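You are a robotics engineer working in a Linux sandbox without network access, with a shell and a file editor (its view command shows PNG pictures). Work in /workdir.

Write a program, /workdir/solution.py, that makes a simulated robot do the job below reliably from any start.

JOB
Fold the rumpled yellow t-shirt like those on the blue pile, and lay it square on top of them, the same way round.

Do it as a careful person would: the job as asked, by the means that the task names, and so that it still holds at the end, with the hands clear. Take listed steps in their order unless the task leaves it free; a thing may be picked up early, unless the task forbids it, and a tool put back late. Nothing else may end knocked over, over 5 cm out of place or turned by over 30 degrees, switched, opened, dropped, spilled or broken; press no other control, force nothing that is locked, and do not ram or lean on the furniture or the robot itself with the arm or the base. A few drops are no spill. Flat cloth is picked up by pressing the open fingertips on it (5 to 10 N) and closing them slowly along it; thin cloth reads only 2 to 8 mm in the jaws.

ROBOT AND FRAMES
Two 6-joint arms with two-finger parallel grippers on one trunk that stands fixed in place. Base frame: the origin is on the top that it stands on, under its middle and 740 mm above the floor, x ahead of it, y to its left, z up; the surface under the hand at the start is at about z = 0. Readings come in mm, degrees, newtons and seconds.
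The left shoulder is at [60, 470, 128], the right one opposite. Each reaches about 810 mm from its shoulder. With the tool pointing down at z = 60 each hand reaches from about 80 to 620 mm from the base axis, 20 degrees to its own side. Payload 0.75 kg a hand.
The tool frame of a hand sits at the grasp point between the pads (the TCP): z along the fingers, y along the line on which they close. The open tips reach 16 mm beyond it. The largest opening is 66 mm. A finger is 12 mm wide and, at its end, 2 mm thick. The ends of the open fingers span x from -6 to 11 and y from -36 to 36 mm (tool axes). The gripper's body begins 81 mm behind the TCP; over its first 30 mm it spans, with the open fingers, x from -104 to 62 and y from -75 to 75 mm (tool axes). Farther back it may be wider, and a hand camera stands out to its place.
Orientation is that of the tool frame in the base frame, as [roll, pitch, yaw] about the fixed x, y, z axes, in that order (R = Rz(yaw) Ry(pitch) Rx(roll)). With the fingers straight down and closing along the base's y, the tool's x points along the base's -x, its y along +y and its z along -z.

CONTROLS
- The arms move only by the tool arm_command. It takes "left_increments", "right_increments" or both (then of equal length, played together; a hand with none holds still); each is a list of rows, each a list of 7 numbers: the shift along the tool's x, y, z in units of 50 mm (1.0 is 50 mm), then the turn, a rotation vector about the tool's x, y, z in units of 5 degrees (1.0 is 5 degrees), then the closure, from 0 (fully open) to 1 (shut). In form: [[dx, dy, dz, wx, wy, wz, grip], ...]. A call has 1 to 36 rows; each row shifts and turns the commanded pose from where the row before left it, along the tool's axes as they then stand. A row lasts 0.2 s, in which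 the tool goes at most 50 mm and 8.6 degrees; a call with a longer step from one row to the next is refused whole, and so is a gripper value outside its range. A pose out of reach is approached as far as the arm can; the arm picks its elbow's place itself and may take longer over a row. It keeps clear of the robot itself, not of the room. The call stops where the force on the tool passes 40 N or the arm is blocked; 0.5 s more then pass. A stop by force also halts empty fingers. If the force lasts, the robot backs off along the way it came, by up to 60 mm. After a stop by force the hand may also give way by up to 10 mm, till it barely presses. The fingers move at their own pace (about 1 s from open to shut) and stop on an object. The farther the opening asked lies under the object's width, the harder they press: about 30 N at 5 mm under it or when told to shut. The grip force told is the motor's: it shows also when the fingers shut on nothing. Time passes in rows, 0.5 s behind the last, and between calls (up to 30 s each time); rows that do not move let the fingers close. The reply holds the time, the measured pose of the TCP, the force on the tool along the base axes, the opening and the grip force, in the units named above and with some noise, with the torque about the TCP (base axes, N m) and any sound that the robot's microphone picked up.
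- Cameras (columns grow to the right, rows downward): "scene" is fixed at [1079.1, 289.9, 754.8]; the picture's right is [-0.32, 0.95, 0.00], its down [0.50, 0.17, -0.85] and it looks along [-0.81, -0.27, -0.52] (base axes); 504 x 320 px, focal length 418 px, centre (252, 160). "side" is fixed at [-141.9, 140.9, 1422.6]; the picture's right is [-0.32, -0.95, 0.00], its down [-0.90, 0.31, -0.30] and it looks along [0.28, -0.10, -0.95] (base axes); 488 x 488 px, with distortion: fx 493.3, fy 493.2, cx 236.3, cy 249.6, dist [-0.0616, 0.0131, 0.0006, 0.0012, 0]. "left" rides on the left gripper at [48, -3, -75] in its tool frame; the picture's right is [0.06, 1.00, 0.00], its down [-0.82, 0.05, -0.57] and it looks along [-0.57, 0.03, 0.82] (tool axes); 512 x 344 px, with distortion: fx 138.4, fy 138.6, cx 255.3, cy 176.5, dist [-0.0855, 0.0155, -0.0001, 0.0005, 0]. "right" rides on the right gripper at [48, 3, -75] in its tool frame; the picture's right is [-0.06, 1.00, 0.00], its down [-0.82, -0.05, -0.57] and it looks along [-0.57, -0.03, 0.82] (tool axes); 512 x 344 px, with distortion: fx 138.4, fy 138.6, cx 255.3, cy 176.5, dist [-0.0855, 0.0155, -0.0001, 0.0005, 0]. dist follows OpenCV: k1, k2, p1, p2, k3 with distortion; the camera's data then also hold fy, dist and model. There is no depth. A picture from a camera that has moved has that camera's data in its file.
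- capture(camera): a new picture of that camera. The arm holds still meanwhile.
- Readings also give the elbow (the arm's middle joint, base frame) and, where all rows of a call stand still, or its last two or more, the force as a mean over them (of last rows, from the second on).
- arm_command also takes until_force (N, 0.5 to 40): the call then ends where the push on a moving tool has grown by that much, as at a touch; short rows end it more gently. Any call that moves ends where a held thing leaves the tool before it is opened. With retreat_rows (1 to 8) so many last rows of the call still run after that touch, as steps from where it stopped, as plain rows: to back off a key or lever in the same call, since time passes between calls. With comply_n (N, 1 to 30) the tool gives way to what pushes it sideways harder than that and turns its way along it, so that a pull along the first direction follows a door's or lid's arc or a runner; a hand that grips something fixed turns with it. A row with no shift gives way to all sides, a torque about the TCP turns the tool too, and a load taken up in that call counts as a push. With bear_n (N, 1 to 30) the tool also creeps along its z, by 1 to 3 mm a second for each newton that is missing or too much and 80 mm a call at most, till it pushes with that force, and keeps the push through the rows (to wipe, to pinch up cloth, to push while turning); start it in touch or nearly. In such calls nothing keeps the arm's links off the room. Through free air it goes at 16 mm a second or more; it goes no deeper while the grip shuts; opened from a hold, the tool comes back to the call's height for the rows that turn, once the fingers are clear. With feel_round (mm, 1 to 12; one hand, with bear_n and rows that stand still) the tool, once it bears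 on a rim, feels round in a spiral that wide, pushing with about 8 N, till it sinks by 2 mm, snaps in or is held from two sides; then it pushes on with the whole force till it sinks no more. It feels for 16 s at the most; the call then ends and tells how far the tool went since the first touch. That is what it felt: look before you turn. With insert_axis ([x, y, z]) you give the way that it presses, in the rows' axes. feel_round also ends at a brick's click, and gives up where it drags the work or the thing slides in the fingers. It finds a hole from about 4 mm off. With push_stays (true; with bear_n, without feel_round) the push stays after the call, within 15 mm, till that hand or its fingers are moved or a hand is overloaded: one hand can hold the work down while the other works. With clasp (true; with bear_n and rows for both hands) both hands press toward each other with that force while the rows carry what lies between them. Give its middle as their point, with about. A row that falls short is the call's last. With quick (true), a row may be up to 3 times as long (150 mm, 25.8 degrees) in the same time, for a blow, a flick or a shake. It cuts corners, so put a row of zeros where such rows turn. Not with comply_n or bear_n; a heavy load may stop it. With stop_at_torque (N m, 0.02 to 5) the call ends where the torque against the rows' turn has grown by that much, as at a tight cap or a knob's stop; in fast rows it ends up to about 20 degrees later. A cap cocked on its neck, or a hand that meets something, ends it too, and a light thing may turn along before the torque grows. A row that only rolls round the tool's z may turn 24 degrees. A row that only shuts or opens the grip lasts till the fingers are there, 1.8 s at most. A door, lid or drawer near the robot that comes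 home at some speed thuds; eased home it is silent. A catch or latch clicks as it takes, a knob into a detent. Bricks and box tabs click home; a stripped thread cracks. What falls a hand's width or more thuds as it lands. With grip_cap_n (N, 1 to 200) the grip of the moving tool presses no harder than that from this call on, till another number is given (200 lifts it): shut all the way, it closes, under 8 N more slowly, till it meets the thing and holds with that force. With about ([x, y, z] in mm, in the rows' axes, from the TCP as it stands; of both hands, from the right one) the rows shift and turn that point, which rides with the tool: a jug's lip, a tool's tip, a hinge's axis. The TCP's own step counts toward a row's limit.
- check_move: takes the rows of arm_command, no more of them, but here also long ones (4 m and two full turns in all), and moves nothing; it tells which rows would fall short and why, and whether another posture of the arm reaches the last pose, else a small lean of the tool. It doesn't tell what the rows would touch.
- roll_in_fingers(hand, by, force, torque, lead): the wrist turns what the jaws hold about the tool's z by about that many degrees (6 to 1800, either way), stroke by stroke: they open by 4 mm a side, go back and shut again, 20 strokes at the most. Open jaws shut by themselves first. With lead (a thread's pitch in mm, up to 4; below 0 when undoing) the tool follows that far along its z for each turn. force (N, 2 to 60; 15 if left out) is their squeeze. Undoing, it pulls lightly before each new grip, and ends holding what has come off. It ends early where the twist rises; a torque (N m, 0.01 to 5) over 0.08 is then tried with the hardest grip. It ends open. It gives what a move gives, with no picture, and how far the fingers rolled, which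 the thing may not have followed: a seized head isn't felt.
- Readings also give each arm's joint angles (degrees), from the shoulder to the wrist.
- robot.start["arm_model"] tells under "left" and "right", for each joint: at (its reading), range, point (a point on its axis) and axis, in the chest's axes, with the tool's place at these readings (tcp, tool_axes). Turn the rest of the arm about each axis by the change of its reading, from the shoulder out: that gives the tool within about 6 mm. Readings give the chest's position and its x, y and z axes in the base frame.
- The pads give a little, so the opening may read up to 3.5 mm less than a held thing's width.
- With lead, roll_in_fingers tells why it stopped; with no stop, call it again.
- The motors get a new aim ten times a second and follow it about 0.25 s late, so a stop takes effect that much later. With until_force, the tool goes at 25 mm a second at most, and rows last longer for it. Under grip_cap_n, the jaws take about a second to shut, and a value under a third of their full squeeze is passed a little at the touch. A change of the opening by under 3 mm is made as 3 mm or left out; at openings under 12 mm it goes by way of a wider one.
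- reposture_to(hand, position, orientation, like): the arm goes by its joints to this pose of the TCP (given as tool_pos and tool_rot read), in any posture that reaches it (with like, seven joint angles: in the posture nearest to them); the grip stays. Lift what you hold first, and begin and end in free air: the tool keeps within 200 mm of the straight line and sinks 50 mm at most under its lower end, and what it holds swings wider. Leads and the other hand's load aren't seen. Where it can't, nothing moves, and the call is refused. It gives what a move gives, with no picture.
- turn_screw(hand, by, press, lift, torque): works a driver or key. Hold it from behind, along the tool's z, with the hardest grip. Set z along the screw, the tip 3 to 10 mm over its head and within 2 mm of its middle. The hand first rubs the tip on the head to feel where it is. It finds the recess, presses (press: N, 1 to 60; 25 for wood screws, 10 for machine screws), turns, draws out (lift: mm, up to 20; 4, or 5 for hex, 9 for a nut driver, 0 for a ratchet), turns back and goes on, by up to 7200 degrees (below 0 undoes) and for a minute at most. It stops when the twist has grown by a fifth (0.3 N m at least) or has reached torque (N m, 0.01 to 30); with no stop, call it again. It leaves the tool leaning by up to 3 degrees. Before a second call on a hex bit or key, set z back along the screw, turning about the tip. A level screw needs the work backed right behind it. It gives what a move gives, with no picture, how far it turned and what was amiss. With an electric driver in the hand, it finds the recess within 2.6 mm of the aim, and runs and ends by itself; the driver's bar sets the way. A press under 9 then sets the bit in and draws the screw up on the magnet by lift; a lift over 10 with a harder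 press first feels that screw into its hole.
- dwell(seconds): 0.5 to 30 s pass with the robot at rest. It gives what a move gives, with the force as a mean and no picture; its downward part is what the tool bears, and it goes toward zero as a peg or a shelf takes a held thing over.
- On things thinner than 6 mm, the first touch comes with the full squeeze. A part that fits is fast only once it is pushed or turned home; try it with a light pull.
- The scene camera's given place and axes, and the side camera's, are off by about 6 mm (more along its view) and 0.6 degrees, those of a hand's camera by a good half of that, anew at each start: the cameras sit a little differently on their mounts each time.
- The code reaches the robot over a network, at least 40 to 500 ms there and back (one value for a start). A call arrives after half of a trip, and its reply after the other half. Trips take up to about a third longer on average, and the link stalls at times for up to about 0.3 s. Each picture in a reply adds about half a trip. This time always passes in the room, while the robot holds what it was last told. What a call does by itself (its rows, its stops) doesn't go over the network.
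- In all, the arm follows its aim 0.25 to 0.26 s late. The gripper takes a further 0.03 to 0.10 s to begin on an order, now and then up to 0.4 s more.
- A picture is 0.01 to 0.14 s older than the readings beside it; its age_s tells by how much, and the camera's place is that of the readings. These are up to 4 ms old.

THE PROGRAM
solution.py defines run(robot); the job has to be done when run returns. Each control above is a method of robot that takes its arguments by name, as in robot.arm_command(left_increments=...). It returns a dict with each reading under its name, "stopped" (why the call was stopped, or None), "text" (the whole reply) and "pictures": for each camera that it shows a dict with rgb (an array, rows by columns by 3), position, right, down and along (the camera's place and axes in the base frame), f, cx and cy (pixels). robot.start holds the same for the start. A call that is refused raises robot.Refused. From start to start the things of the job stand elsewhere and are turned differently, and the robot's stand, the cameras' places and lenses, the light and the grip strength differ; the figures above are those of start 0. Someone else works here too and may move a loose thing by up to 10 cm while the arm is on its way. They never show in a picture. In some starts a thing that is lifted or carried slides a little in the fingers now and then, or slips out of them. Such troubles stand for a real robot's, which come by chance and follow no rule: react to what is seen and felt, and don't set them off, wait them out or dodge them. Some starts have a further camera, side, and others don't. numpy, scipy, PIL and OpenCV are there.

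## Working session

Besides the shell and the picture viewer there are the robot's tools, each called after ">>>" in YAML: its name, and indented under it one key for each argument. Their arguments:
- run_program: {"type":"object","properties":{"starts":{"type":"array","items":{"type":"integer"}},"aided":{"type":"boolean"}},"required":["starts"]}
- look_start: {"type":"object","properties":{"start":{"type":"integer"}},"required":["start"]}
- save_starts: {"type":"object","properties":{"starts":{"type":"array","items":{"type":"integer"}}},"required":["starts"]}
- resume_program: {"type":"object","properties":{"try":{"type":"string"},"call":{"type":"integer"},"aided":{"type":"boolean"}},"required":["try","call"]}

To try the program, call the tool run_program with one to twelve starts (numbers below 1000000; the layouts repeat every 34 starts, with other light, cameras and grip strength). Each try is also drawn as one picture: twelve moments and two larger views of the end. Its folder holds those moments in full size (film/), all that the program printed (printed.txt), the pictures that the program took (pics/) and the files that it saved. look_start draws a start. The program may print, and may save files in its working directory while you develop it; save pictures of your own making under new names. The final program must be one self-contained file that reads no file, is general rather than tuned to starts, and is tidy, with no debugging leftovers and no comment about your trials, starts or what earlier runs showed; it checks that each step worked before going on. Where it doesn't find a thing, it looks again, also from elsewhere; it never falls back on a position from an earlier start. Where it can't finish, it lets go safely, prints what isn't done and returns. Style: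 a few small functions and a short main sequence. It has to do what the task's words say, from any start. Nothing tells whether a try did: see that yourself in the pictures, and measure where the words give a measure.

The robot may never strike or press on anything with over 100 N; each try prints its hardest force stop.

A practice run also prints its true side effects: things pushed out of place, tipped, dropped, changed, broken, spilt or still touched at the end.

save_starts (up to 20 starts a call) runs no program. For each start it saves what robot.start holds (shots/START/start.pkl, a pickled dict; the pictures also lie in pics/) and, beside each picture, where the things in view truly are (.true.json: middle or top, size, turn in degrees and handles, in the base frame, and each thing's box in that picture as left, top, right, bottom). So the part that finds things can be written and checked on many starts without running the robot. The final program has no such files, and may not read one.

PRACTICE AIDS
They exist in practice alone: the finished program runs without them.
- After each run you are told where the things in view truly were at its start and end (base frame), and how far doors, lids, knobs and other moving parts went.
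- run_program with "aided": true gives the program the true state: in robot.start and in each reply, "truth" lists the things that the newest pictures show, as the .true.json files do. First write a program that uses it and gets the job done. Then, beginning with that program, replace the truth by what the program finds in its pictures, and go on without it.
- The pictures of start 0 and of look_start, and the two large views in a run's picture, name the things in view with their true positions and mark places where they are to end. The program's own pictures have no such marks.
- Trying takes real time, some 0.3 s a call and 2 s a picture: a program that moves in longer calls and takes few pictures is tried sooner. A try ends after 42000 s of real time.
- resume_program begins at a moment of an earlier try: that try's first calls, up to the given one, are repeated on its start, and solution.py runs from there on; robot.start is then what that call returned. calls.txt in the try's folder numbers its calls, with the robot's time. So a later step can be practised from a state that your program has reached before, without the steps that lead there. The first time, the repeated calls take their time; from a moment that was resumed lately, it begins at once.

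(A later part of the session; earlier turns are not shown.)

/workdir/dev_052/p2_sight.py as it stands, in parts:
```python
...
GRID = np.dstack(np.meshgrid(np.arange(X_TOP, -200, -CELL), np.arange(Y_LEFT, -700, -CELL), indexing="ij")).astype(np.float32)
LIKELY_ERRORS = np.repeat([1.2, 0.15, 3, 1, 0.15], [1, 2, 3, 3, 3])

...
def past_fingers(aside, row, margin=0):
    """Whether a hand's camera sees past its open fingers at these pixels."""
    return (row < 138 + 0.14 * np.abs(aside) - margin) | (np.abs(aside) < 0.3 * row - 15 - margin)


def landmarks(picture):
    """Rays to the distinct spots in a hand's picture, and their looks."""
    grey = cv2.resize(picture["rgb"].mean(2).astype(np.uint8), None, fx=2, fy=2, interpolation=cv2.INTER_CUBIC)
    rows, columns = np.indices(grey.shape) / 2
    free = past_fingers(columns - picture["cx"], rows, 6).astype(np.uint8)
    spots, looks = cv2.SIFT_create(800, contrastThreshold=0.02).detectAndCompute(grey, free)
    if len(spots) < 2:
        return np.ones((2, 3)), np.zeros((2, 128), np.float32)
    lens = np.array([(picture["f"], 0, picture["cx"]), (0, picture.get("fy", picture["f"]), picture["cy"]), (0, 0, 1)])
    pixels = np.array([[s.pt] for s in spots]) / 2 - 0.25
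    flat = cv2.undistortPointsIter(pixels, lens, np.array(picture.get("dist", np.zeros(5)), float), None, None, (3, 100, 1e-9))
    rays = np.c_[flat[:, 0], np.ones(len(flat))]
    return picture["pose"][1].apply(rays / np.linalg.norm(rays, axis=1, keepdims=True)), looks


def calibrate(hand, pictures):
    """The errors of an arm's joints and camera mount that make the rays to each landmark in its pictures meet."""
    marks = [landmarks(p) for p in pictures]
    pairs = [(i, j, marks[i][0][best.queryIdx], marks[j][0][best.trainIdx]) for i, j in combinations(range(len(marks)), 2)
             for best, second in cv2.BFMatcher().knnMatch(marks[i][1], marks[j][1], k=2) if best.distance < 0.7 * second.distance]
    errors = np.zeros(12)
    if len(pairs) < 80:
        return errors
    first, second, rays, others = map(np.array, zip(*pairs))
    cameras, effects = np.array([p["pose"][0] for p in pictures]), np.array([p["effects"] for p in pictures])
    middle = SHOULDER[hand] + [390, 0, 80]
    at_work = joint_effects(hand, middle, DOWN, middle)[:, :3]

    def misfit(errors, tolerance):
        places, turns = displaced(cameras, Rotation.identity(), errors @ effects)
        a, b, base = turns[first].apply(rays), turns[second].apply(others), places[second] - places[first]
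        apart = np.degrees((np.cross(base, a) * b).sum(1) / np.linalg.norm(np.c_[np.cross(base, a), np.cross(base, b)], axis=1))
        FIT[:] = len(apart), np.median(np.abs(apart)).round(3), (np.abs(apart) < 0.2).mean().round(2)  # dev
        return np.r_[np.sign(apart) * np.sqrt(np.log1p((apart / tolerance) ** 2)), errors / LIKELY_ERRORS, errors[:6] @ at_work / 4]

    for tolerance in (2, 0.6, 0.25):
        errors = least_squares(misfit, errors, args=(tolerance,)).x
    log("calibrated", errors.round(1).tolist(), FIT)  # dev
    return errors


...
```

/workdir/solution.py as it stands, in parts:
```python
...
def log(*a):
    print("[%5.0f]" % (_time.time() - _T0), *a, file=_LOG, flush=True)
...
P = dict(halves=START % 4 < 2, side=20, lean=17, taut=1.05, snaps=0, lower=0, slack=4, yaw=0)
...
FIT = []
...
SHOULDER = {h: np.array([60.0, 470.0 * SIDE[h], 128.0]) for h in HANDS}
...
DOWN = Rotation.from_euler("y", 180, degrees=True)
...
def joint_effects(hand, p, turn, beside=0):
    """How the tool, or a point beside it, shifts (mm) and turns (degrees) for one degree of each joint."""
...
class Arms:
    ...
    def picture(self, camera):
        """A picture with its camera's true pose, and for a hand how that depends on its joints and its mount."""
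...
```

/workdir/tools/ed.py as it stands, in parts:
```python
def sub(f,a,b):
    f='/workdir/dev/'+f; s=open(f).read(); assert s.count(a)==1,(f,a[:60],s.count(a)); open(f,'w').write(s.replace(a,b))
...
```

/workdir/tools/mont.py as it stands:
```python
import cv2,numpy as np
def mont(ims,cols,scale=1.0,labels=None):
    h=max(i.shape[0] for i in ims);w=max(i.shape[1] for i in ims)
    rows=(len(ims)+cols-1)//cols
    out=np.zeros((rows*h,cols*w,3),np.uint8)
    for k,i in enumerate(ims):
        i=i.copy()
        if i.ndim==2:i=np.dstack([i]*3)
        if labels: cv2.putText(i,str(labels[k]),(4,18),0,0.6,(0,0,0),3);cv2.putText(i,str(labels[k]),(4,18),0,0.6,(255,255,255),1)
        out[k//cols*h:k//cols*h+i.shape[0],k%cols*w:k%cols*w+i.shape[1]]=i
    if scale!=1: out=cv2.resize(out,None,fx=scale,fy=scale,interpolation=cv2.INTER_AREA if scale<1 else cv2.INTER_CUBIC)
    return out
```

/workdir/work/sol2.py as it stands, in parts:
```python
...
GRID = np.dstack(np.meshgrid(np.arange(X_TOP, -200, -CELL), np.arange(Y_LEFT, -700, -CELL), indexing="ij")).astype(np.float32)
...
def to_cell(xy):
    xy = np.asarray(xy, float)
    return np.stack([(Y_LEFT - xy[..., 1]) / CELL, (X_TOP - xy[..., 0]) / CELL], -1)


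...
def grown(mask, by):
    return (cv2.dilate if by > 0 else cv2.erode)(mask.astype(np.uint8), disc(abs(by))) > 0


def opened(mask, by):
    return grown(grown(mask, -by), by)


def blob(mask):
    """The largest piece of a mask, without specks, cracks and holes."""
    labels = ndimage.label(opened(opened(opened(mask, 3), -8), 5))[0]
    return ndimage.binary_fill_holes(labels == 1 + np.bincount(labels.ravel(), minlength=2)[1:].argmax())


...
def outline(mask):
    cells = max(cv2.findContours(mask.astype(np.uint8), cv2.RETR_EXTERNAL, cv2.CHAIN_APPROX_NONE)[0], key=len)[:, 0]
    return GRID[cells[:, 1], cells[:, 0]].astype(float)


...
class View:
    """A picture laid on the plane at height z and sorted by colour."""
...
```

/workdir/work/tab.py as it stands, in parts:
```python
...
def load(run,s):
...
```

```bash
cd /workdir; cat dev/p6_fold.py dev/p7_stack.py dev/p8_main.py
```

```text
def fold_side(arms, room, shirt, frame):
    """Folds the far side in, by its hem corner and the tip of its sleeve, and strokes their edges down."""
    hands, far = (room.hem_hand, room.sleeve_hand), room.far
    tip = frame.local(side_corners(shirt, frame, far)[0][1])[0]
    grips = [(u, edge(shirt, frame, u, far) - 7) for u in (20, np.clip(tip, 310, 350) - 12)]
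    creases = [v + np.clip(v - edge(shirt, frame, u, -far), -7, 7) for u, v in HALF_WIDTH]
    pinch(arms, shirt, {h: grip_pose(h, frame(u, far * v), frame.angle + 90) for h, (u, v) in zip(hands, grips)}, 36)
    travels = {h: frame(stretch, -2 * far * (v - gathered - crease)) - frame.origin
               for h, (_, v), crease, stretch, gathered in zip(hands, grips, creases, (-4, 14), (16, 7))}
    start = dict(arms.way)

    def over(share, rise, beyond=0, gap=0):
        return {h: at(start[h][:2] + share * travel + beyond * unit(travel), max(20, rise * np.linalg.norm(travel)), start[h][3], gap=gap)
                for h, travel in travels.items()}

    drive(arms, *(over(*p) for p in ((0.1, 0.2), (0.27, 0.35), (0.5, 0.43), (0.73, 0.35), (0.9, 0.2), (1, 0))), speed=200)
    arms.move(over(1, 0, gap=24), over(1, 0, 40, 24), speed=100)
    release(arms, HANDS, 24)


def fold_hem(arms, room, angle):
    """Folds the strip in two, carrying the hem by its corners to the shoulders; gives where it then lies."""
    strip = room.find_shirt(6)[0]
    middle, size = box(strip, angle)
    show_shirt("strip", [], middle(CORNERS * size / 2), "%d x %d" % tuple(size))  # dev
    log("strip", size.round(), middle.origin.round(), middle.angle)  # dev
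    if not (370 < size[0] < 450 and 150 < size[1] < 225):
        raise Trouble("the sides did not stay folded")
    frame = Frame(middle(-size[0] / 2, 0), middle.angle)
    corners = [frame(12, s * (edge(strip, frame, 24, s) - 7)) for s in (1, -1)]
    centre = (edge(strip, frame, HEM_GOAL, 1) - edge(strip, frame, HEM_GOAL, -1)) / 2
    goals = [frame(HEM_GOAL, centre + s * np.linalg.norm(corners[0] - corners[1]) / 2) for s in (1, -1)]
    hands = share_out((*corners, 640), (*goals, 710))
    toward = {h: frame.angle - 90 * s for h, s in zip(hands, (1, -1))}
    pinch(arms, strip, {h: leaning(grip_pose(h, c, frame.angle + 90), toward[h], 6) for h, c in zip(hands, corners)}, 40, 1.8)
    start, travels = dict(arms.way), dict(zip(hands, np.subtract(goals, corners)))
    drive(arms, *({h: leaning(at(start[h][:2] + share * travels[h], z, start[h][3]), toward[h], 10) for h in HANDS}
                  for share, z in ((0.07, 55), (0.27, 112), (0.5, 125), (0.73, 110), (0.92, 70), (1, 42))), speed=200)
    release(arms, HANDS, 36)
    return Frame(frame(size[0] - 112, 0), frame.angle)


def push_path(pile, goal):
    """The pile's frames, heading as it is pushed, along the gentle arc that takes it nearest to a goal."""
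    push = Frame(pile.origin, pile.angle + 90 * round(heading(pile.local(goal)) / 90))
    ahead, left = push.local(goal)
    bend = np.clip(2 * left / (ahead ** 2 + left ** 2 + 1), -1 / 420, 1 / 420) + 1e-9
    turns = np.linspace(0, np.arctan2(ahead * bend, 1 - left * bend), int(ahead / 60) + 2)
    return [Frame(push(np.sin(turn) / bend, (1 - np.cos(turn)) / bend), push.angle + np.degrees(turn)) for turn in turns]


def push_pile(arms, pile, path, lean):
    """One push, with two fingertips against the lowest shirt, which turns as they do."""
    hand = min(HANDS, key=lambda h: radius(h, pile.origin) + radius(h, path[-1].origin))
    ahead = azimuth(hand, (pile.origin + path[-1].origin) / 2)
    yaw = ahead + wrap(path[0].angle - ahead, 180) - path[0].angle
    rim = np.abs(direction(path[0].angle - pile.angle)) @ PILE[0] + 10

    def behind(frame, back, z):
        return {hand: leaning(at(frame(-rim - back, 0), z, yaw + frame.angle, gap=OPENING), frame.angle, lean)}

    drive(arms, {**PARK, **behind(path[0], 40, 200)}, behind(path[0], 40, 115))
    if arms.move(behind(path[0], 40, 45), behind(path[0], 30, 10), speed=70) and arms.measured(hand)[0][2] < 42:
        arms.move(*(behind(frame, 0, 10) for frame in path), speed=90)
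    back = -30 * path[-1].axes[0]
    arms.move({hand: arms.shifted(hand, *back, 12)}, {hand: arms.shifted(hand, *back, 125)}, speed=120)


def slide_pile(arms, room, goal, lean):
    """Slides the pile to a goal, pushing from one side only, with a look on the way if that is long."""
    way = push_path(room.pile, goal)[-1].angle
    for _ in range(4):
        path = push_path(room.pile, goal)
        if np.linalg.norm(path[-1].origin - path[0].origin) < 22 or abs(wrap(path[0].angle - way)) > 65:
            break
        path = path[:len(path) // 2 + 1] if len(path) > 5 and P["halves"] else path
        log("push to", path[-1].origin.round(), round(room.pile.angle + path[-1].angle - path[0].angle))  # dev
        push_pile(arms, room.pile, path, lean)
        room.find_pile(path[-1].origin, room.pile.angle + 0.7 * (path[-1].angle - path[0].angle))


def laying_place(room, packet):
    """A place, clear of the folded shirt, to which one push takes the pile and at which both hands can lay that on it."""
    on_table = depth(room.table)

    def cost(goal):
        first, *_, last = push_path(room.pile, goal)
        place = Frame(last.origin, room.pile.angle + last.angle - first.angle)
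        corners = place(PILE)
        tight = np.r_[130 - np.linalg.norm(np.vstack([corners, last(260, 0)]), axis=1),
                      *(45 - (np.abs(a.local(b(PILE))) - PILE[0]).max(1) for a, b in ((packet, place), (place, packet))),
                      45 - ndimage.map_coordinates(on_table, to_cell(corners).T[::-1], order=0)]
        effort = min(strains(*((place(u, 66), place(u, -66), limit) for u, limit in ((-90, 630), (150, 600)))))
        return effort + 9 * (np.maximum(tight, 0) ** 2).sum() + (last.angle - first.angle) ** 2 + 3 * np.linalg.norm(goal - last.origin)

    return min(GRID[150:250:8, 180:380:8].reshape(-1, 2), key=cost)


def folded_shirt(arms, near, z):
    """The mask, frame and size of the folded shirt near a frame, seen from above."""
    middle = near.origin
    for _ in range(3):
        view = look_at(arms, middle, 290, z)
        mask = blob(view.yellow & (view.sharpness > 0) & (distance(middle) < 300))
        if not mask.any():
            break
        frame, size = box(mask, near.angle)
        LAST[:] = [rgb_of(view), mask]; VIEW[:] = [view]  # dev
        if np.linalg.norm(frame.origin - middle) < 35:
            return mask, frame, size, GRID[view.red & mask]
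        middle = frame.origin
    raise Trouble("the folded shirt was not found")


def hand_error(arms, room, hand, yaw):
    """How far from its noted place this hand, turned so, finds the flag printed on the pile."""
    flag = room.pile(FLAG)
    for _ in range(3):
        pose = at(flag, PILE_TOP, yaw)
        drive(arms, {**PARK, hand: backed(hand, pose, 150, 18)}, {hand: backed(hand, pose, 70, 18)})
        view = look(arms, hand, PILE_TOP)
        seen = GRID[opened(view.red, 3) & (view.sharpness > 0) & (distance(flag) < 75)]
        if len(seen) < 40:
            break
        flag = seen.mean(0)
        log("flag", hand, (flag - room.pile(FLAG)).round(), len(seen))  # dev
        if np.linalg.norm(flag - pose[:2]) < 15:
            return flag - room.pile(FLAG)
    raise Trouble("the pile is not where it was seen")


def fold_grips(room, mask, frame, size, inset):
    """Poses that straddle the fold at both ends, such that each hand can turn on to the pile."""
    turn, poses = wrap(room.pile.angle + 180 - frame.angle), {}
    for hand, side in zip(share_out((room.pile(0, -82), room.pile(0, 82), 600)), (1, -1)):
        across = side * (edge(mask, frame, 28 - size[0] / 2, side) - 36)
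        point = frame(inset - edge(mask, Frame(frame.origin, frame.angle + 90), across, 1), across)
        ahead = azimuth(hand, point) + wrap(frame.angle + 90 - azimuth(hand, point), 180)
        yaw = min(ahead + np.array([-180, 0, 180]), key=lambda y: max(abs(y - azimuth(hand, point)), abs(y + turn - azimuth(hand, room.pile.origin))))
        poses[hand] = leaning(leaning(at(point, 9, yaw), frame.angle - 90 * side, 26), frame.angle, 15)
    return poses


def straddle(arms, mask, poses):
    """Grips the fold; whether both hands have all its layers."""
    poses = sight(arms, mask, poses, 14)
    drive(arms, {h: backed(h, poses[h], 40, gap=48) for h in HANDS}, {**{h: backed(h, poses[h], 0, gap=48) for h in HANDS}, "speed": 70})
    arms.move({**{h: arms.shifted(h) for h in HANDS}, "rows": 3}, bear_n=8)
    arms.move({**{h: arms.shifted(h, dz=-5, gap=0) for h in HANDS}, "rows": 3}, {"rows": 2})
    log("straddled", {h: arms.gap(h) for h in HANDS})  # dev
    return min(arms.gap(h) for h in HANDS) > 4.5


def lay_on_pile(arms, room, packet, size, grips, errors):
    """Lifts the folded shirt by its fold and lays it on the pile, turned over so that the collar shows.

    It goes in short moves, because each corrects the hands' lag, and the shirt hangs flat only from level hands.
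    """
    turn, start = wrap(room.pile.angle + 180 - packet.angle), dict(arms.way)

    def held(point, z, share, lean=0):
        frame, poses = Frame(point, packet.angle + share * turn), {}
        for h in HANDS:
            across = packet.local(grips[h][:2])[1]
            place = frame(0, 1.06 * across) + (1 - share) * (start[h] - grips[h])[:2] + share * errors[h]
            pose = leaning(at(place, z, grips[h][3] + share * turn), frame.angle - 90 * np.sign(across), 26)
            poses[h] = leaning(pose, room.pile.angle, lean)
        return poses

    end, length = 19 - size[0] / 2, size[0] - 12
    lifted, over = packet(92 - size[0] / 2, 0), room.pile(end + length + 40, 0)
    rise = [held(packet(u - size[0] / 2, 0), z, 0) for u, z in ((32, 80), (60, 130), (92, 180), (92, 220), (92, 250), (92, 280))]
    across = [held(lifted + share * (over - lifted), 280, share) for share in np.linspace(0, 1, 7)[1:]]
    path = length * np.array([(1.2, 1.1), (1.19, 0.98), (1.17, 0.85), (1.1, 0.74), (0.85, 0.66), (0.6, 0.55), (0.22, 0.28), (0, 0.1)])
    steps = rise + across + [held(room.pile(end + u, 0), PILE_TOP + z, 1, max(35 - 0.2 * u, 0)) for u, z in path]
    for first, second in zip(steps[::2], steps[1::2]):
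        drive(arms, first, second, speed=160)
        if P["snaps"]: hang_snap(arms)  # dev
    release(arms, HANDS, 36)


def carry_to_pile(arms, room, packet):
    errors = None
    for inset in (12, 16, 20):
        mask, packet, size, _ = folded_shirt(arms, packet, 16)
        show_laid("packet", VIEW[0], packet)  # dev
        log("packet", size.round(), packet.origin.round(), packet.angle)  # dev
        if not (180 < size[0] < 250 and 150 < size[1] < 220):
            raise Trouble("the shirt did not stay folded")
        grips, turn = fold_grips(room, mask, packet, size, inset), wrap(room.pile.angle + 180 - packet.angle)
        errors = errors or {h: hand_error(arms, room, h, grips[h][3] + turn) for h in (room.sleeve_hand, room.hem_hand)}
        if straddle(arms, mask, grips):
            return lay_on_pile(arms, room, packet, size, grips, errors)
        release(arms, HANDS)
    raise Trouble("the folded shirt could not be gripped")


def check_laid(arms, room):
    """The shirt has to lie on the pile with its front up and its edges near the pile's."""
    mask, _, _, flag = folded_shirt(arms, room.pile, PILE_TOP + 17)
    points = room.pile.local(outline(mask))
    beyond = np.array([points.max(0), -points.min(0)]) - PILE[0]
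    show_laid("laid", VIEW[0], room.pile)  # dev
    log("laid", beyond.T.round().tolist(), room.pile.local(flag.mean(0)).round() if len(flag) else None, TRUTH)  # dev
    if len(flag) < 40 or max(np.abs(beyond).max(), np.abs(beyond.sum(0)).max()) > 30:
        raise Trouble("the shirt does not lie neatly on the pile")


def stack(arms, room, packet):
    """Brings the pile within reach of both hands, lays the folded shirt on it and slides it back."""
    home = room.find_pile(room.pile.origin, room.pile.angle).origin
    try:
        slide_pile(arms, room, laying_place(room, packet), 8)
        carry_to_pile(arms, room, packet)
        check_laid(arms, room)
    except (Trouble, arms.robot.Refused):
        let_go(arms, room)
        room.find_pile(room.pile.origin, room.pile.angle)
        raise
    finally:
        slide_pile(arms, room, home, 35)
    if np.linalg.norm(room.pile.origin - home) > 50:
        print("The pile is not quite back in its place.")


TIME_LIMIT = 900
TIME_LIMIT = 320  # dev


def let_go(arms, room):
    """Sets down what the hands still hold, on free table, and opens them."""
    shut = [h for h in HANDS if arms.way[h][6] < 20]
    holding = [h for h in shut if arms.gap(h) > 0.6]
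    if len(holding) == 1 and arms.way[holding[0]][2] > 100:
        hand = holding[0]
        spot = room.plan([0], CORNERS * 120, lambda f: strain(hand, f.origin, 480) + strain(OTHER[hand], f.origin, 600)).origin
        arms.move({OTHER[hand]: PARK[OTHER[hand]], hand: at(spot, 480, azimuth(hand, spot))}, {hand: at(spot, 70, azimuth(hand, spot))})
    elif holding:
        arms.move({h: arms.shifted(h, dz=min(0, 70 - arms.way[h][2])) for h in holding})
    if shut:
        release(arms, shut, OPENING)
    for hand in HANDS:
        arms.move({hand: arms.shifted(hand, dz=max(0, 130 - arms.way[hand][2]))})
        arms.repose(hand, PARK[hand])


def run(robot):
    arms, room, problem = Arms(robot), None, "time ran out"
    while arms.reading["t"] < TIME_LIMIT:
        try:
            room = room or Room(arms)
            shirt, frame = spread_out(arms, room)
            fold_side(arms, room, shirt, frame)
            stack(arms, room, fold_hem(arms, room, frame.angle))
            problem = None
            break
        except (Trouble, robot.Refused) as trouble:
            problem = trouble
            log("TROUBLE", trouble)  # dev
            let_go(arms, room)
            if "neatly" in str(trouble) or "folded" in str(trouble): break  # dev
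    arms.move(PARK)
    snap(arms, "end")  # dev
    print("Not done: %s." % problem if problem else "The shirt is folded and lies on the pile.")
```

```bash
cd /workdir; cat work/tab2.py; cat tools/seq.py; cat tools/ed.py; cat tools/build.py; cat dev/e50.py; python tools/seq.py 052
```

```text
import sys; sys.path.insert(0,'work')
from tab import *
np.set_printoptions(precision=1,suppress=True)
def rough(p):
    g=np.log(top(p).mean(2).astype(np.float32)+8); g=cv2.GaussianBlur(g,(0,0),1.6)
    return np.sqrt(np.maximum(cv2.cornerMinEigenVal(g,11),0))*1000
I=[];L=[]
X,Y=S.GRID[...,0],S.GRID[...,1]
for s in (15,18,19,25,20,22,23,29,27,28,46,89):
    P=load('052',s); pics=[(c,p) for c in S.HANDS for p in (P[c][k] for k in (0,3,4,5,6,7))]; V=[S.View(p,c,0) for c,p in pics]
    d=(652-X-Y)/1.414 if s in(15,18,19,25) else (640-X+Y)/1.414 if s in(20,22,23,29) else (600 if s==46 else 500)-X
    Rs=np.array([np.where(S.grown(v.sharpness>0.25,-15),rough(p),np.nan) for (c,p),v in zip(pics,V)]); m=np.nanmedian(Rs,0)
    near=(np.abs(Y)<500)&(X>200)
    print(s,np.nanpercentile(m[near&(d>25)&(d<150)],(25,50,75,90)),np.nanpercentile(m[near&(d<-25)&(d>-150)],(10,25,50,75)))
    im=cv2.applyColorMap(np.clip(np.nan_to_num(m)*40,0,255).astype(np.uint8),cv2.COLORMAP_JET); I.append(im);L.append(str(s))
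    T=np.array([np.where((v.sharpness>0.1)[...,None],top(p),np.nan) for (c,p),v in zip(pics,V)]); I.append(np.nan_to_num(np.nanmedian(T,0)).astype(np.uint8)[...,::-1].copy());L.append('')
cv2.imwrite('view/a.png',mont(I,6,0.55,L))
import sys,glob,re
for r in sys.argv[1:]:
  for d in sorted(glob.glob('/workdir/runs/%s_start*'%r),key=lambda d:int(d.split('start')[1])):
    o=[];t=0
    for l in open(d+'/log.txt'):
        w=l[8:].split()
        if not w: continue
        if w[0].startswith('t='): t=float(w[0][2:])
        elif w[0]=='span': o.append('OPEN')
        elif w[0]=='state': o.append('side%s/%s'%(w[2],w[3]) if w[1]=='side' else '%s:%s%s/%s'%(w[4],w[1][2:4],w[2][0],w[3]))
        elif w[0]=='crease': o[-1]+='(%s)'%','.join(re.findall(r'\d+',l[8:])[2:])
        elif w[0] in('strip','packet'): o.append(w[0]+'x'.join(re.findall(r'\d+',l[8:])[:2]))
        elif w[0]=='straddled': o.append('g'+'/'.join(re.findall(r'[\d.]+',l[8:])))
        elif w[0]=='laid': o.append('LAID'+re.sub(r'\.0|\.| {.*','',l[12:].strip()).replace(', ',','))
        elif w[0]=='TROUBLE': o.append('!'+' '.join(w[1:])[-28:]+'!')
        elif w[0]=='closed' and min(map(float,re.findall(r'[\d.]+',l[8:])))<0.8: o.append('miss')
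    print(d.split('start')[1],'t%d'%t,' '.join(o))
def sub(f,a,b):
    f='/workdir/dev/'+f; s=open(f).read(); assert s.count(a)==1,(f,a[:60],s.count(a)); open(f,'w').write(s.replace(a,b))
def func(f,name,new):
    """replace a top-level def/class (or method if name starts with spaces)"""
    import re
    f='/workdir/dev/'+f; s=open(f).read(); ind=name[:len(name)-len(name.lstrip())]; name=name.strip()
    m=re.search(r'^%s(def|class) %s\b.*?(?=\n+(?:%s)\S|\n*\Z)'%(ind,name,'|'.join(' '*k for k in range(0,len(ind)+1,4))),s,re.S|re.M); assert m,name
    open(f,'w').write(s[:m.start()]+new.strip('\n')+s[m.end():])
import sys,glob
final='final' in sys.argv
extra=[a for a in sys.argv[1:] if a.endswith('.py')]
parts=sorted(glob.glob('/workdir/dev/p[1-9]_*.py'))
s=''.join(open(p).read() for p in parts)
if final: s=''.join(l for l in s.splitlines(True) if not l.rstrip().endswith('# dev'))
else: s=open('/workdir/dev/p0_dev.py').read()+s+''.join(open(e).read() for e in extra)
open('/workdir/solution.py','w').write(s);compile(s,'solution.py','exec');print(len(s.splitlines()),'lines')

def run(robot):
    arms = Arms(robot); room = Room(arms)
    hand = min(HANDS, key=lambda h: radius(h, room.pile.origin))
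    t = TRUTH["pile"]; true = Frame(t["centre"][:2], t["yaw"] + 90)
    log("RESULT over", true.local(room.pile.origin).round(), round(wrap(room.pile.angle - true.angle), 1))
    room.pile = true
    for hand in [h for h in HANDS if radius(h, room.pile.origin) < 560]:
        for yaw in (0, 80, -80):
            log("RESULT", hand, yaw, (hand_error(arms, room, hand, azimuth(hand, room.pile.origin) + yaw) @ true.axes.T).round())
15 t454 side0/29 OPEN side1/83 OPEN side1/83 OPEN side1/82 OPEN side2/81 0:91u/21 1:96d/22(82,82) strip419x169 packet195x172 g7.6/6.8 LAID[[0,-4],[4,-7]] [  6 -15]
18 t403 side0/38 OPEN side1/109 OPEN side2/100 0:94d/20 1:96u/27(105,108) 2:95d/30(74,92) strip430x170 packet202x158 g6.8/7.8 LAID[[5,-2],[-5,1]] [  6 -18]
19 t379 side0/31 OPEN side2/66 0:70u/155 side0/79 OPEN side2/82 0:93u/46 1:96d/25(70,84) strip420x169 packet200x169 g7.8/6.8 LAID[[10,0],[2,-4]] [ 18 -28]
20 t377 side0/37 OPEN side2/98 0:92u/30 1:96d/25(103,107) 2:96u/25(69,89) 3:96d/22(90,75) strip432x178 packet214x180 g7.3/7.0 LAID[[4,17],[17,-0]] [-1 -5]
22 t317 side0/34 OPEN side2/107 0:96u/18 1:96d/24(90,97) strip423x169 packet201x171 g8.0/7.2 LAID[[-5,8],[8,-6]] [ -6 -29]
23 t279 side0/30 OPEN side2/96 0:96u/24 1:96d/16(93,97) strip427x180 packet198x180 g8.5/8.9 LAID[[1,5],[10,7]] [-11 -25]
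25 t330 side0/30 OPEN side1/60 !annot reach [ 58. -80. 144.]! side1/60 !annot reach [ 44. -21. 163.]! side1/60 !annot reach [ 45. -21. 163.]! side1/60 !annot reach [ 43. -26. 158.]! side1/60 !annot reach [ 45. -21. 163.]! side1/60 !annot reach [ 45. -21. 163.]! side1/60 !annot reach [ 41. -27. 158.]! side1/60 !annot reach [ 45. -21. 163.]! side1/60 !annot reach [ 44. -21. 163.]! side1/60 !annot reach [ 45. -21. 163.]! side1/60 !annot reach [ 44. -21. 163.]! side1/60 !annot reach [ 44. -21. 163.]! side1/60 !annot reach [ 45. -21. 163.]! side1/60 !annot reach [ 45. -21. 163.]! side1/60 !annot reach [ 44. -21. 163.]! !uld not be laid flat in time!
27 t326 side0/30 OPEN side2/81 0:87u/20 side2/119 0:97d/19 1:96u/21(82,90) 2:96d/20(78,88) strip425x175 packet215x180 g7.6/8.0 LAID[[-2,11],[14,7]] [ -2 -20]
28 t474 side0/32 OPEN side2/74 0:89u/73 1:87d/37 side2/87 OPEN side2/80 0:95d/17 1:97u/20(68,70) 2:96d/23(74,90) strip421x177 packet208x176 g6.3/7.6 LAID[[10,-8],[12,1]] [ 19 -26]
29 t321 side0/29 OPEN side2/86 0:93u/29 1:97d/21(68,87) strip423x174 packet205x189 g8.3/7.7 LAID[[-5,7],[11,-6]] [-10  -9]
46 t349 side0/37 OPEN side1/73 OPEN side1/75 OPEN side1/103 OPEN side0/55 OPEN !uld not be laid flat in time!
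89 t321 side0/29 !the shirt's end was not seen! !e yellow shirt was not found! !e yellow shirt was not found! !e yellow shirt was not found! !e yellow shirt was not found! !e yellow shirt was not found! !e yellow shirt was not found! !e yellow shirt was not found! !e yellow shirt was not found! !e yellow shirt was not found! !e yellow shirt was not found! !e yellow shirt was not found! !e yellow shirt was not found! !e yellow shirt was not found! !e yellow shirt was not found! !e yellow shirt was not found!
```

```bash
cd /workdir; ls runs/052_start28 | head -60; ls runs/052_start28/pics | head -30
```

```text
calls.txt
d001_state.jpg
d002_sight.jpg
d003_sight.jpg
d004_state.jpg
d005_sight.jpg
d006_sight.jpg
d007_state.jpg
d008_sight.jpg
d009_sight.jpg
d010_sight.jpg
d011_sight.jpg
d012_state.jpg
d013_state.jpg
d014_sight.jpg
d015_sight.jpg
d016_state.jpg
d017_sight.jpg
d018_sight.jpg
d019_sight.jpg
d020_sight.jpg
d021_state.jpg
d022_sight.jpg
d023_sight.jpg
d024_state.jpg
d025_sight.jpg
d026_sight.jpg
d027_state.jpg
d028_sight.jpg
d029_sight.jpg
d030_strip.jpg
d031_sight.jpg
d032_sight.jpg
d033_packet.jpg
d034_sight.jpg
d035_sight.jpg
d036_sight.jpg
d037_sight.jpg
d038_laid.jpg
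d039_end.jpg
film
film.png
log.txt
pics
printed.txt
solution.py
000_left.json
000_left.png
000_right.json
000_right.png
000_scene.json
000_scene.png
000_side.json
000_side.png
001_scene.json
001_scene.png
003_left.json
003_left.png
004_right.json
004_right.png
007_left.json
007_left.png
008_right.json
008_right.png
010_left.json
010_left.png
011_right.json
011_right.png
014_left.json
014_left.png
015_right.json
015_right.png
017_left.json
017_left.png
018_right.json
018_right.png
```

```bash
cd /workdir; cat work/tab.py; cat > /tmp/e.py <<'EOF'
import sys; sys.path.insert(0,'tools')
from ed import *
sub('p7_stack.py',' and P["halves"]','')
sub('p2_sight.py','LIKELY_ERRORS = np.repeat([1.2, 0.15, 3, 1, 0.15], [1, 2, 3, 3, 3])',
 'LIKELY_ERRORS = np.diag(np.repeat([0.15, 3, 1, 0.15], 3))\nLIKELY_ERRORS[3, 0] = -1')
sub('p2_sight.py','''free = past_fingers(columns - picture["cx"], rows, 6).astype(np.uint8)''','''free = np.uint8(past_fingers(columns - picture["cx"], rows, 6) & (rows < 285))''')
sub('p2_sight.py','''    middle = SHOULDER[hand] + [390, 0, 80]
    at_work = joint_effects(hand, middle, DOWN, middle)[:, :3]
''','')
sub('p2_sight.py','Rotation.identity(), errors @ effects)','Rotation.identity(), errors @ LIKELY_ERRORS @ effects)')
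sub('p2_sight.py',', errors / LIKELY_ERRORS, errors[:6] @ at_work / 4]',', errors]')
sub('p2_sight.py','''    log("calibrated", errors.round(1).tolist(), FIT)  # dev
    return errors
''','''    log("calibrated", (errors @ LIKELY_ERRORS).round(1).tolist(), FIT)  # dev
    return errors @ LIKELY_ERRORS
''')
EOF
python /tmp/e.py; python tools/build.py; cp solution.py work/sol3.py; grep -h calibrated runs/052_start*/log.txt | cut -c1-150
```

```text
import sys,json,glob,re; sys.path.insert(0,'work'); sys.path.insert(0,'tools')
import numpy as np, cv2, pickle, sol2 as S
from mont import mont
from scipy.spatial.transform import Rotation as R
def load(run,s):
    d='runs/%s_start%d'%(run,s); E=dict(zip(S.HANDS,[np.array(eval(re.search(r'\[[^\]]*\]',l[8:]).group())) for l in open(d+'/log.txt') if 'calibrated' in l]))
    st=pickle.load(open('shots/0/start.pkl','rb')); out={}
    for c in ('scene','side','left','right'):
        fs=sorted(glob.glob(d+'/pics/*_%s.png'%c)); out[c]=[]
        for f in (fs[1:9] if c in S.HANDS else fs[:1] if c=='scene' or s%2 else []):
            p=json.load(open(f[:-4]+'.json')); p['rgb']=np.ascontiguousarray(cv2.imread(f)[...,::-1])
            ax=np.array([p[k] for k in ('right','down','along')]); p['pose']=np.array(p['position']),R.from_matrix(ax.T)
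            if c in S.HANDS:
                T0=R.from_euler('xyz',st[c+'_tool_rot'],degrees=True); q=st['pictures'][c]
                mount=T0.inv()*R.from_matrix(np.array([q['right'],q['down'],q['along']]).T); off=T0.inv().apply(q['position']-np.array(st[c+'_tool_pos'])); T=p['pose'][1]*mount.inv()
                p['pose']=S.displaced(*p['pose'],E[c]@np.vstack([S.joint_effects(c,p['pose'][0]-T.apply(off),T,T.apply(off)),np.kron(np.eye(2),ax)]))
            out[c].append(p)
    return out
def top(p,z=0):
    return cv2.remap(p['rgb'],*S.project(p,z),cv2.INTER_LINEAR)
if __name__=='__main__':
    I=[];L=[]
    for s in map(int,sys.argv[2].split(',')):
        P=load(sys.argv[1],s); pics=[(c,p) for c in P for p in P[c][-2:]]; V=[S.View(p,c,0) for c,p in pics]; T=S.table_in(V)
        for (c,p),v in zip(pics,V):
            im=np.ascontiguousarray((top(p)*(v.sharpness>0)[...,None])[...,::-1]); cv2.polylines(im,[np.round(S.to_cell(S.outline(T))).astype(np.int32)],True,(0,0,255),1); I.append(im);L.append('%d %s'%(s,c))
    cv2.imwrite('view/a.png',mont(I,6,0.55,L))
1269 lines
[   36] calibrated [-1.8, 0.1, 0.0, -0.9, -0.8, -3.0, -0.0, 0.2, 0.0, 0.1, 0.1, 0.0] [600, np.float64(0.144), np.float64(0.57)]
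[   39] calibrated [1.0, 0.4, 0.1, -1.8, -0.0, 1.7, 1.9, -0.1, -1.0, 0.1, 0.1, 0.0] [952, np.float64(0.085), np.float64(0.66)]
[   42] calibrated [0.4, 0.2, 0.1, 3.0, 1.2, 0.3, -0.3, -0.1, 0.2, -0.1, 0.1, 0.1] [522, np.float64(0.134), np.float64(0.6)]
[   46] calibrated [1.6, -0.2, -0.3, 4.3, -0.5, 2.3, 2.0, -0.1, 0.2, 0.1, 0.3, 0.2] [722, np.float64(0.094), np.float64(0.71)]
[   32] calibrated [-0.7, 0.1, -0.0, 1.4, -1.6, -1.2, 0.4, 0.2, 0.5, -0.1, 0.1, 0.0] [618, np.float64(0.159), np.float64(0.56)]
[   36] calibrated [0.6, -0.1, -0.2, 0.6, -0.4, 0.9, -1.1, 0.1, 3.7, -0.0, -0.2, -0.1] [1147, np.float64(0.081), np.float64(0.68)]
[   30] calibrated [0.7, 0.1, 0.0, -1.9, -0.3, 1.2, -1.1, -0.5, -1.4, 0.0, -0.1, -0.0] [652, np.float64(1.679), np.float64(0.37)]
[   35] calibrated [0.3, -0.1, -0.1, 1.9, -0.9, 0.4, -1.0, -0.6, 1.6, -0.1, 0.1, 0.1] [818, np.float64(0.132), np.float64(0.59)]
[   45] calibrated [0.7, 0.0, 0.0, 0.0, 0.6, 1.1, -0.2, 0.5, -0.3, 0.0, -0.2, -0.1] [608, np.float64(2.876), np.float64(0.33)]
[   49] calibrated [-0.6, 0.1, 0.1, 0.7, -0.6, -1.0, -0.0, 1.0, -0.1, -0.3, 0.0, -0.0] [632, np.float64(0.186), np.float64(0.51)]
[   42] calibrated [-0.3, 0.0, -0.1, -1.3, 0.2, -0.4, -0.8, -0.3, 3.2, -0.1, -0.2, -0.1] [560, np.float64(0.333), np.float64(0.41)]
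[   46] calibrated [-0.2, -0.1, -0.1, 2.1, -0.6, -0.4, 0.7, -0.0, 0.4, 0.0, 0.2, 0.1] [919, np.float64(0.117), np.float64(0.63)]
[   38] calibrated [-1.4, 0.3, 0.2, 3.6, 1.0, -2.5, -1.2, 1.3, -0.4, -0.1, 0.0, -0.0] [503, np.float64(0.366), np.float64(0.45)]
[   41] calibrated [0.8, 0.2, 0.3, 0.8, -1.5, 1.3, 1.2, 0.0, -4.1, -0.0, 0.3, 0.2] [742, np.float64(0.109), np.float64(0.66)]
[   28] calibrated [1.2, 0.2, 0.2, -0.6, -0.5, 1.8, 0.4, -0.2, -0.1, -0.1, -0.1, -0.0] [821, np.float64(0.154), np.float64(0.56)]
[   30] calibrated [0.5, 0.2, -0.0, -4.7, -0.1, 1.2, -0.4, 0.4, 1.2, -0.1, 0.1, 0.1] [672, np.float64(0.272), np.float64(0.47)]
[   34] calibrated [-3.1, 0.2, 0.0, 0.9, -0.3, -5.1, 0.2, 0.6, 0.1, 0.1, 0.0, -0.1] [475, np.float64(2.632), np.float64(0.35)]
[   38] calibrated [1.9, 0.0, -0.1, 2.3, -3.1, 3.0, -0.3, 0.3, -0.9, -0.1, 0.2, 0.2] [629, np.float64(0.192), np.float64(0.51)]
[   37] calibrated [-2.5, 0.2, 0.1, -1.1, -0.9, -4.0, 1.3, -0.1, 1.9, -0.1, 0.2, -0.0] [781, np.float64(0.59), np.float64(0.42)]
[   41] calibrated [-1.6, -0.1, -0.1, 2.2, 0.4, -2.8, 0.2, -0.3, -0.1, 0.2, 0.2, 0.1] [947, np.float64(0.125), np.float64(0.6)]
[   35] calibrated [-0.6, 0.3, 0.1, 2.3, 0.4, -1.2, 0.5, -0.2, 0.1, -0.1, -0.1, -0.1] [525, np.float64(2.136), np.float64(0.32)]
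[   37] calibrated [-1.3, -0.2, -0.1, 1.0, 1.0, -2.1, -0.5, -0.3, 0.2, -0.0, 0.2, 0.1] [706, np.float64(0.196), np.float64(0.5)]
[   33] calibrated [-1.8, -0.1, -0.2, 0.4, 0.1, -2.9, -0.3, 0.3, 0.8, -0.2, -0.2, -0.2] [749, np.float64(0.762), np.float64(0.42)]
[   37] calibrated [-0.2, 0.1, -0.1, -1.0, -1.7, -0.3, -0.3, -0.1, 1.2, 0.1, -0.1, -0.0] [720, np.float64(1.49), np.float64(0.4)]
```

```bash
cd /workdir; ls -d runs/050* runs/051*; cat > work/tab3.py <<'EOF'
import sys; sys.path.insert(0,'work')
from tab import *
import sol3
np.set_printoptions(precision=1,suppress=True,linewidth=200)
X,Y=S.GRID[...,0],S.GRID[...,1]
A=(0,1,2,5,6,9,10,13,15,18,19,25,31);C=(3,12,21,26,27,28)
def table_in(views):
    votes=0; rough=0
    for view in views:
        covered = S.grown(S.opened(view.yellow | view.blue, 8), 30)
        votes += view.sharpness * np.where(covered, 0.3, view.votes(cv2.blur(view.light, (5, 5)) > 0.82))
        grain = cv2.cornerMinEigenVal(cv2.GaussianBlur(np.log(np.maximum(view.light,0) + 0.03), (0, 0), 1.6), 11)
        rough += view.votes(grain > 2.5e-5) * S.grown(view.known & (view.sharpness > 0.25) & ~covered, -15)
    return votes, rough
I=[];L=[]
for d in sorted(glob.glob('runs/%s_start*'%sys.argv[1])):
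    s=int(d.split('start')[1]); P=load(sys.argv[1],s)
    V=[S.View(p,c,0) for c in P for p in (P[c][3:] if c in S.HANDS else P[c])]
    votes,rough=table_in(V)
    d=(652-X-Y)/1.414 if s%34 in A else (600 if s%34 in (12,) else 500)-X if s%34 in C else (640-X+Y)/1.414
    rg=cv2.blur(np.sign(rough).astype(np.float32),(21,21))>0.25
    T=S.blob(S.opened(S.blob((votes>0)&~rg),70)); T0=S.blob(S.opened(S.blob((votes>0)),70))
    im=np.dstack([(votes>0)*120,(rough<0)*120,(rough>0)*160+rg*90]).astype(np.uint8); im[np.abs(d)<2]=255
    cv2.polylines(im,[np.round(S.to_cell(S.outline(T))).astype(np.int32)],True,(0,255,255),2); I.append(im);L.append(str(s))
cv2.imwrite('view/a.png',mont(I,4,0.7,L))
EOF
python work/tab3.py 052
```

```text
runs/050_start15
runs/050_start18
runs/050_start19
runs/050_start20
runs/050_start22
runs/050_start23
runs/050_start25
runs/050_start27
runs/050_start28
runs/050_start29
runs/050_start46
runs/050_start89
runs/051_start18
runs/051_start22
runs/051_start27
runs/051_start4
```

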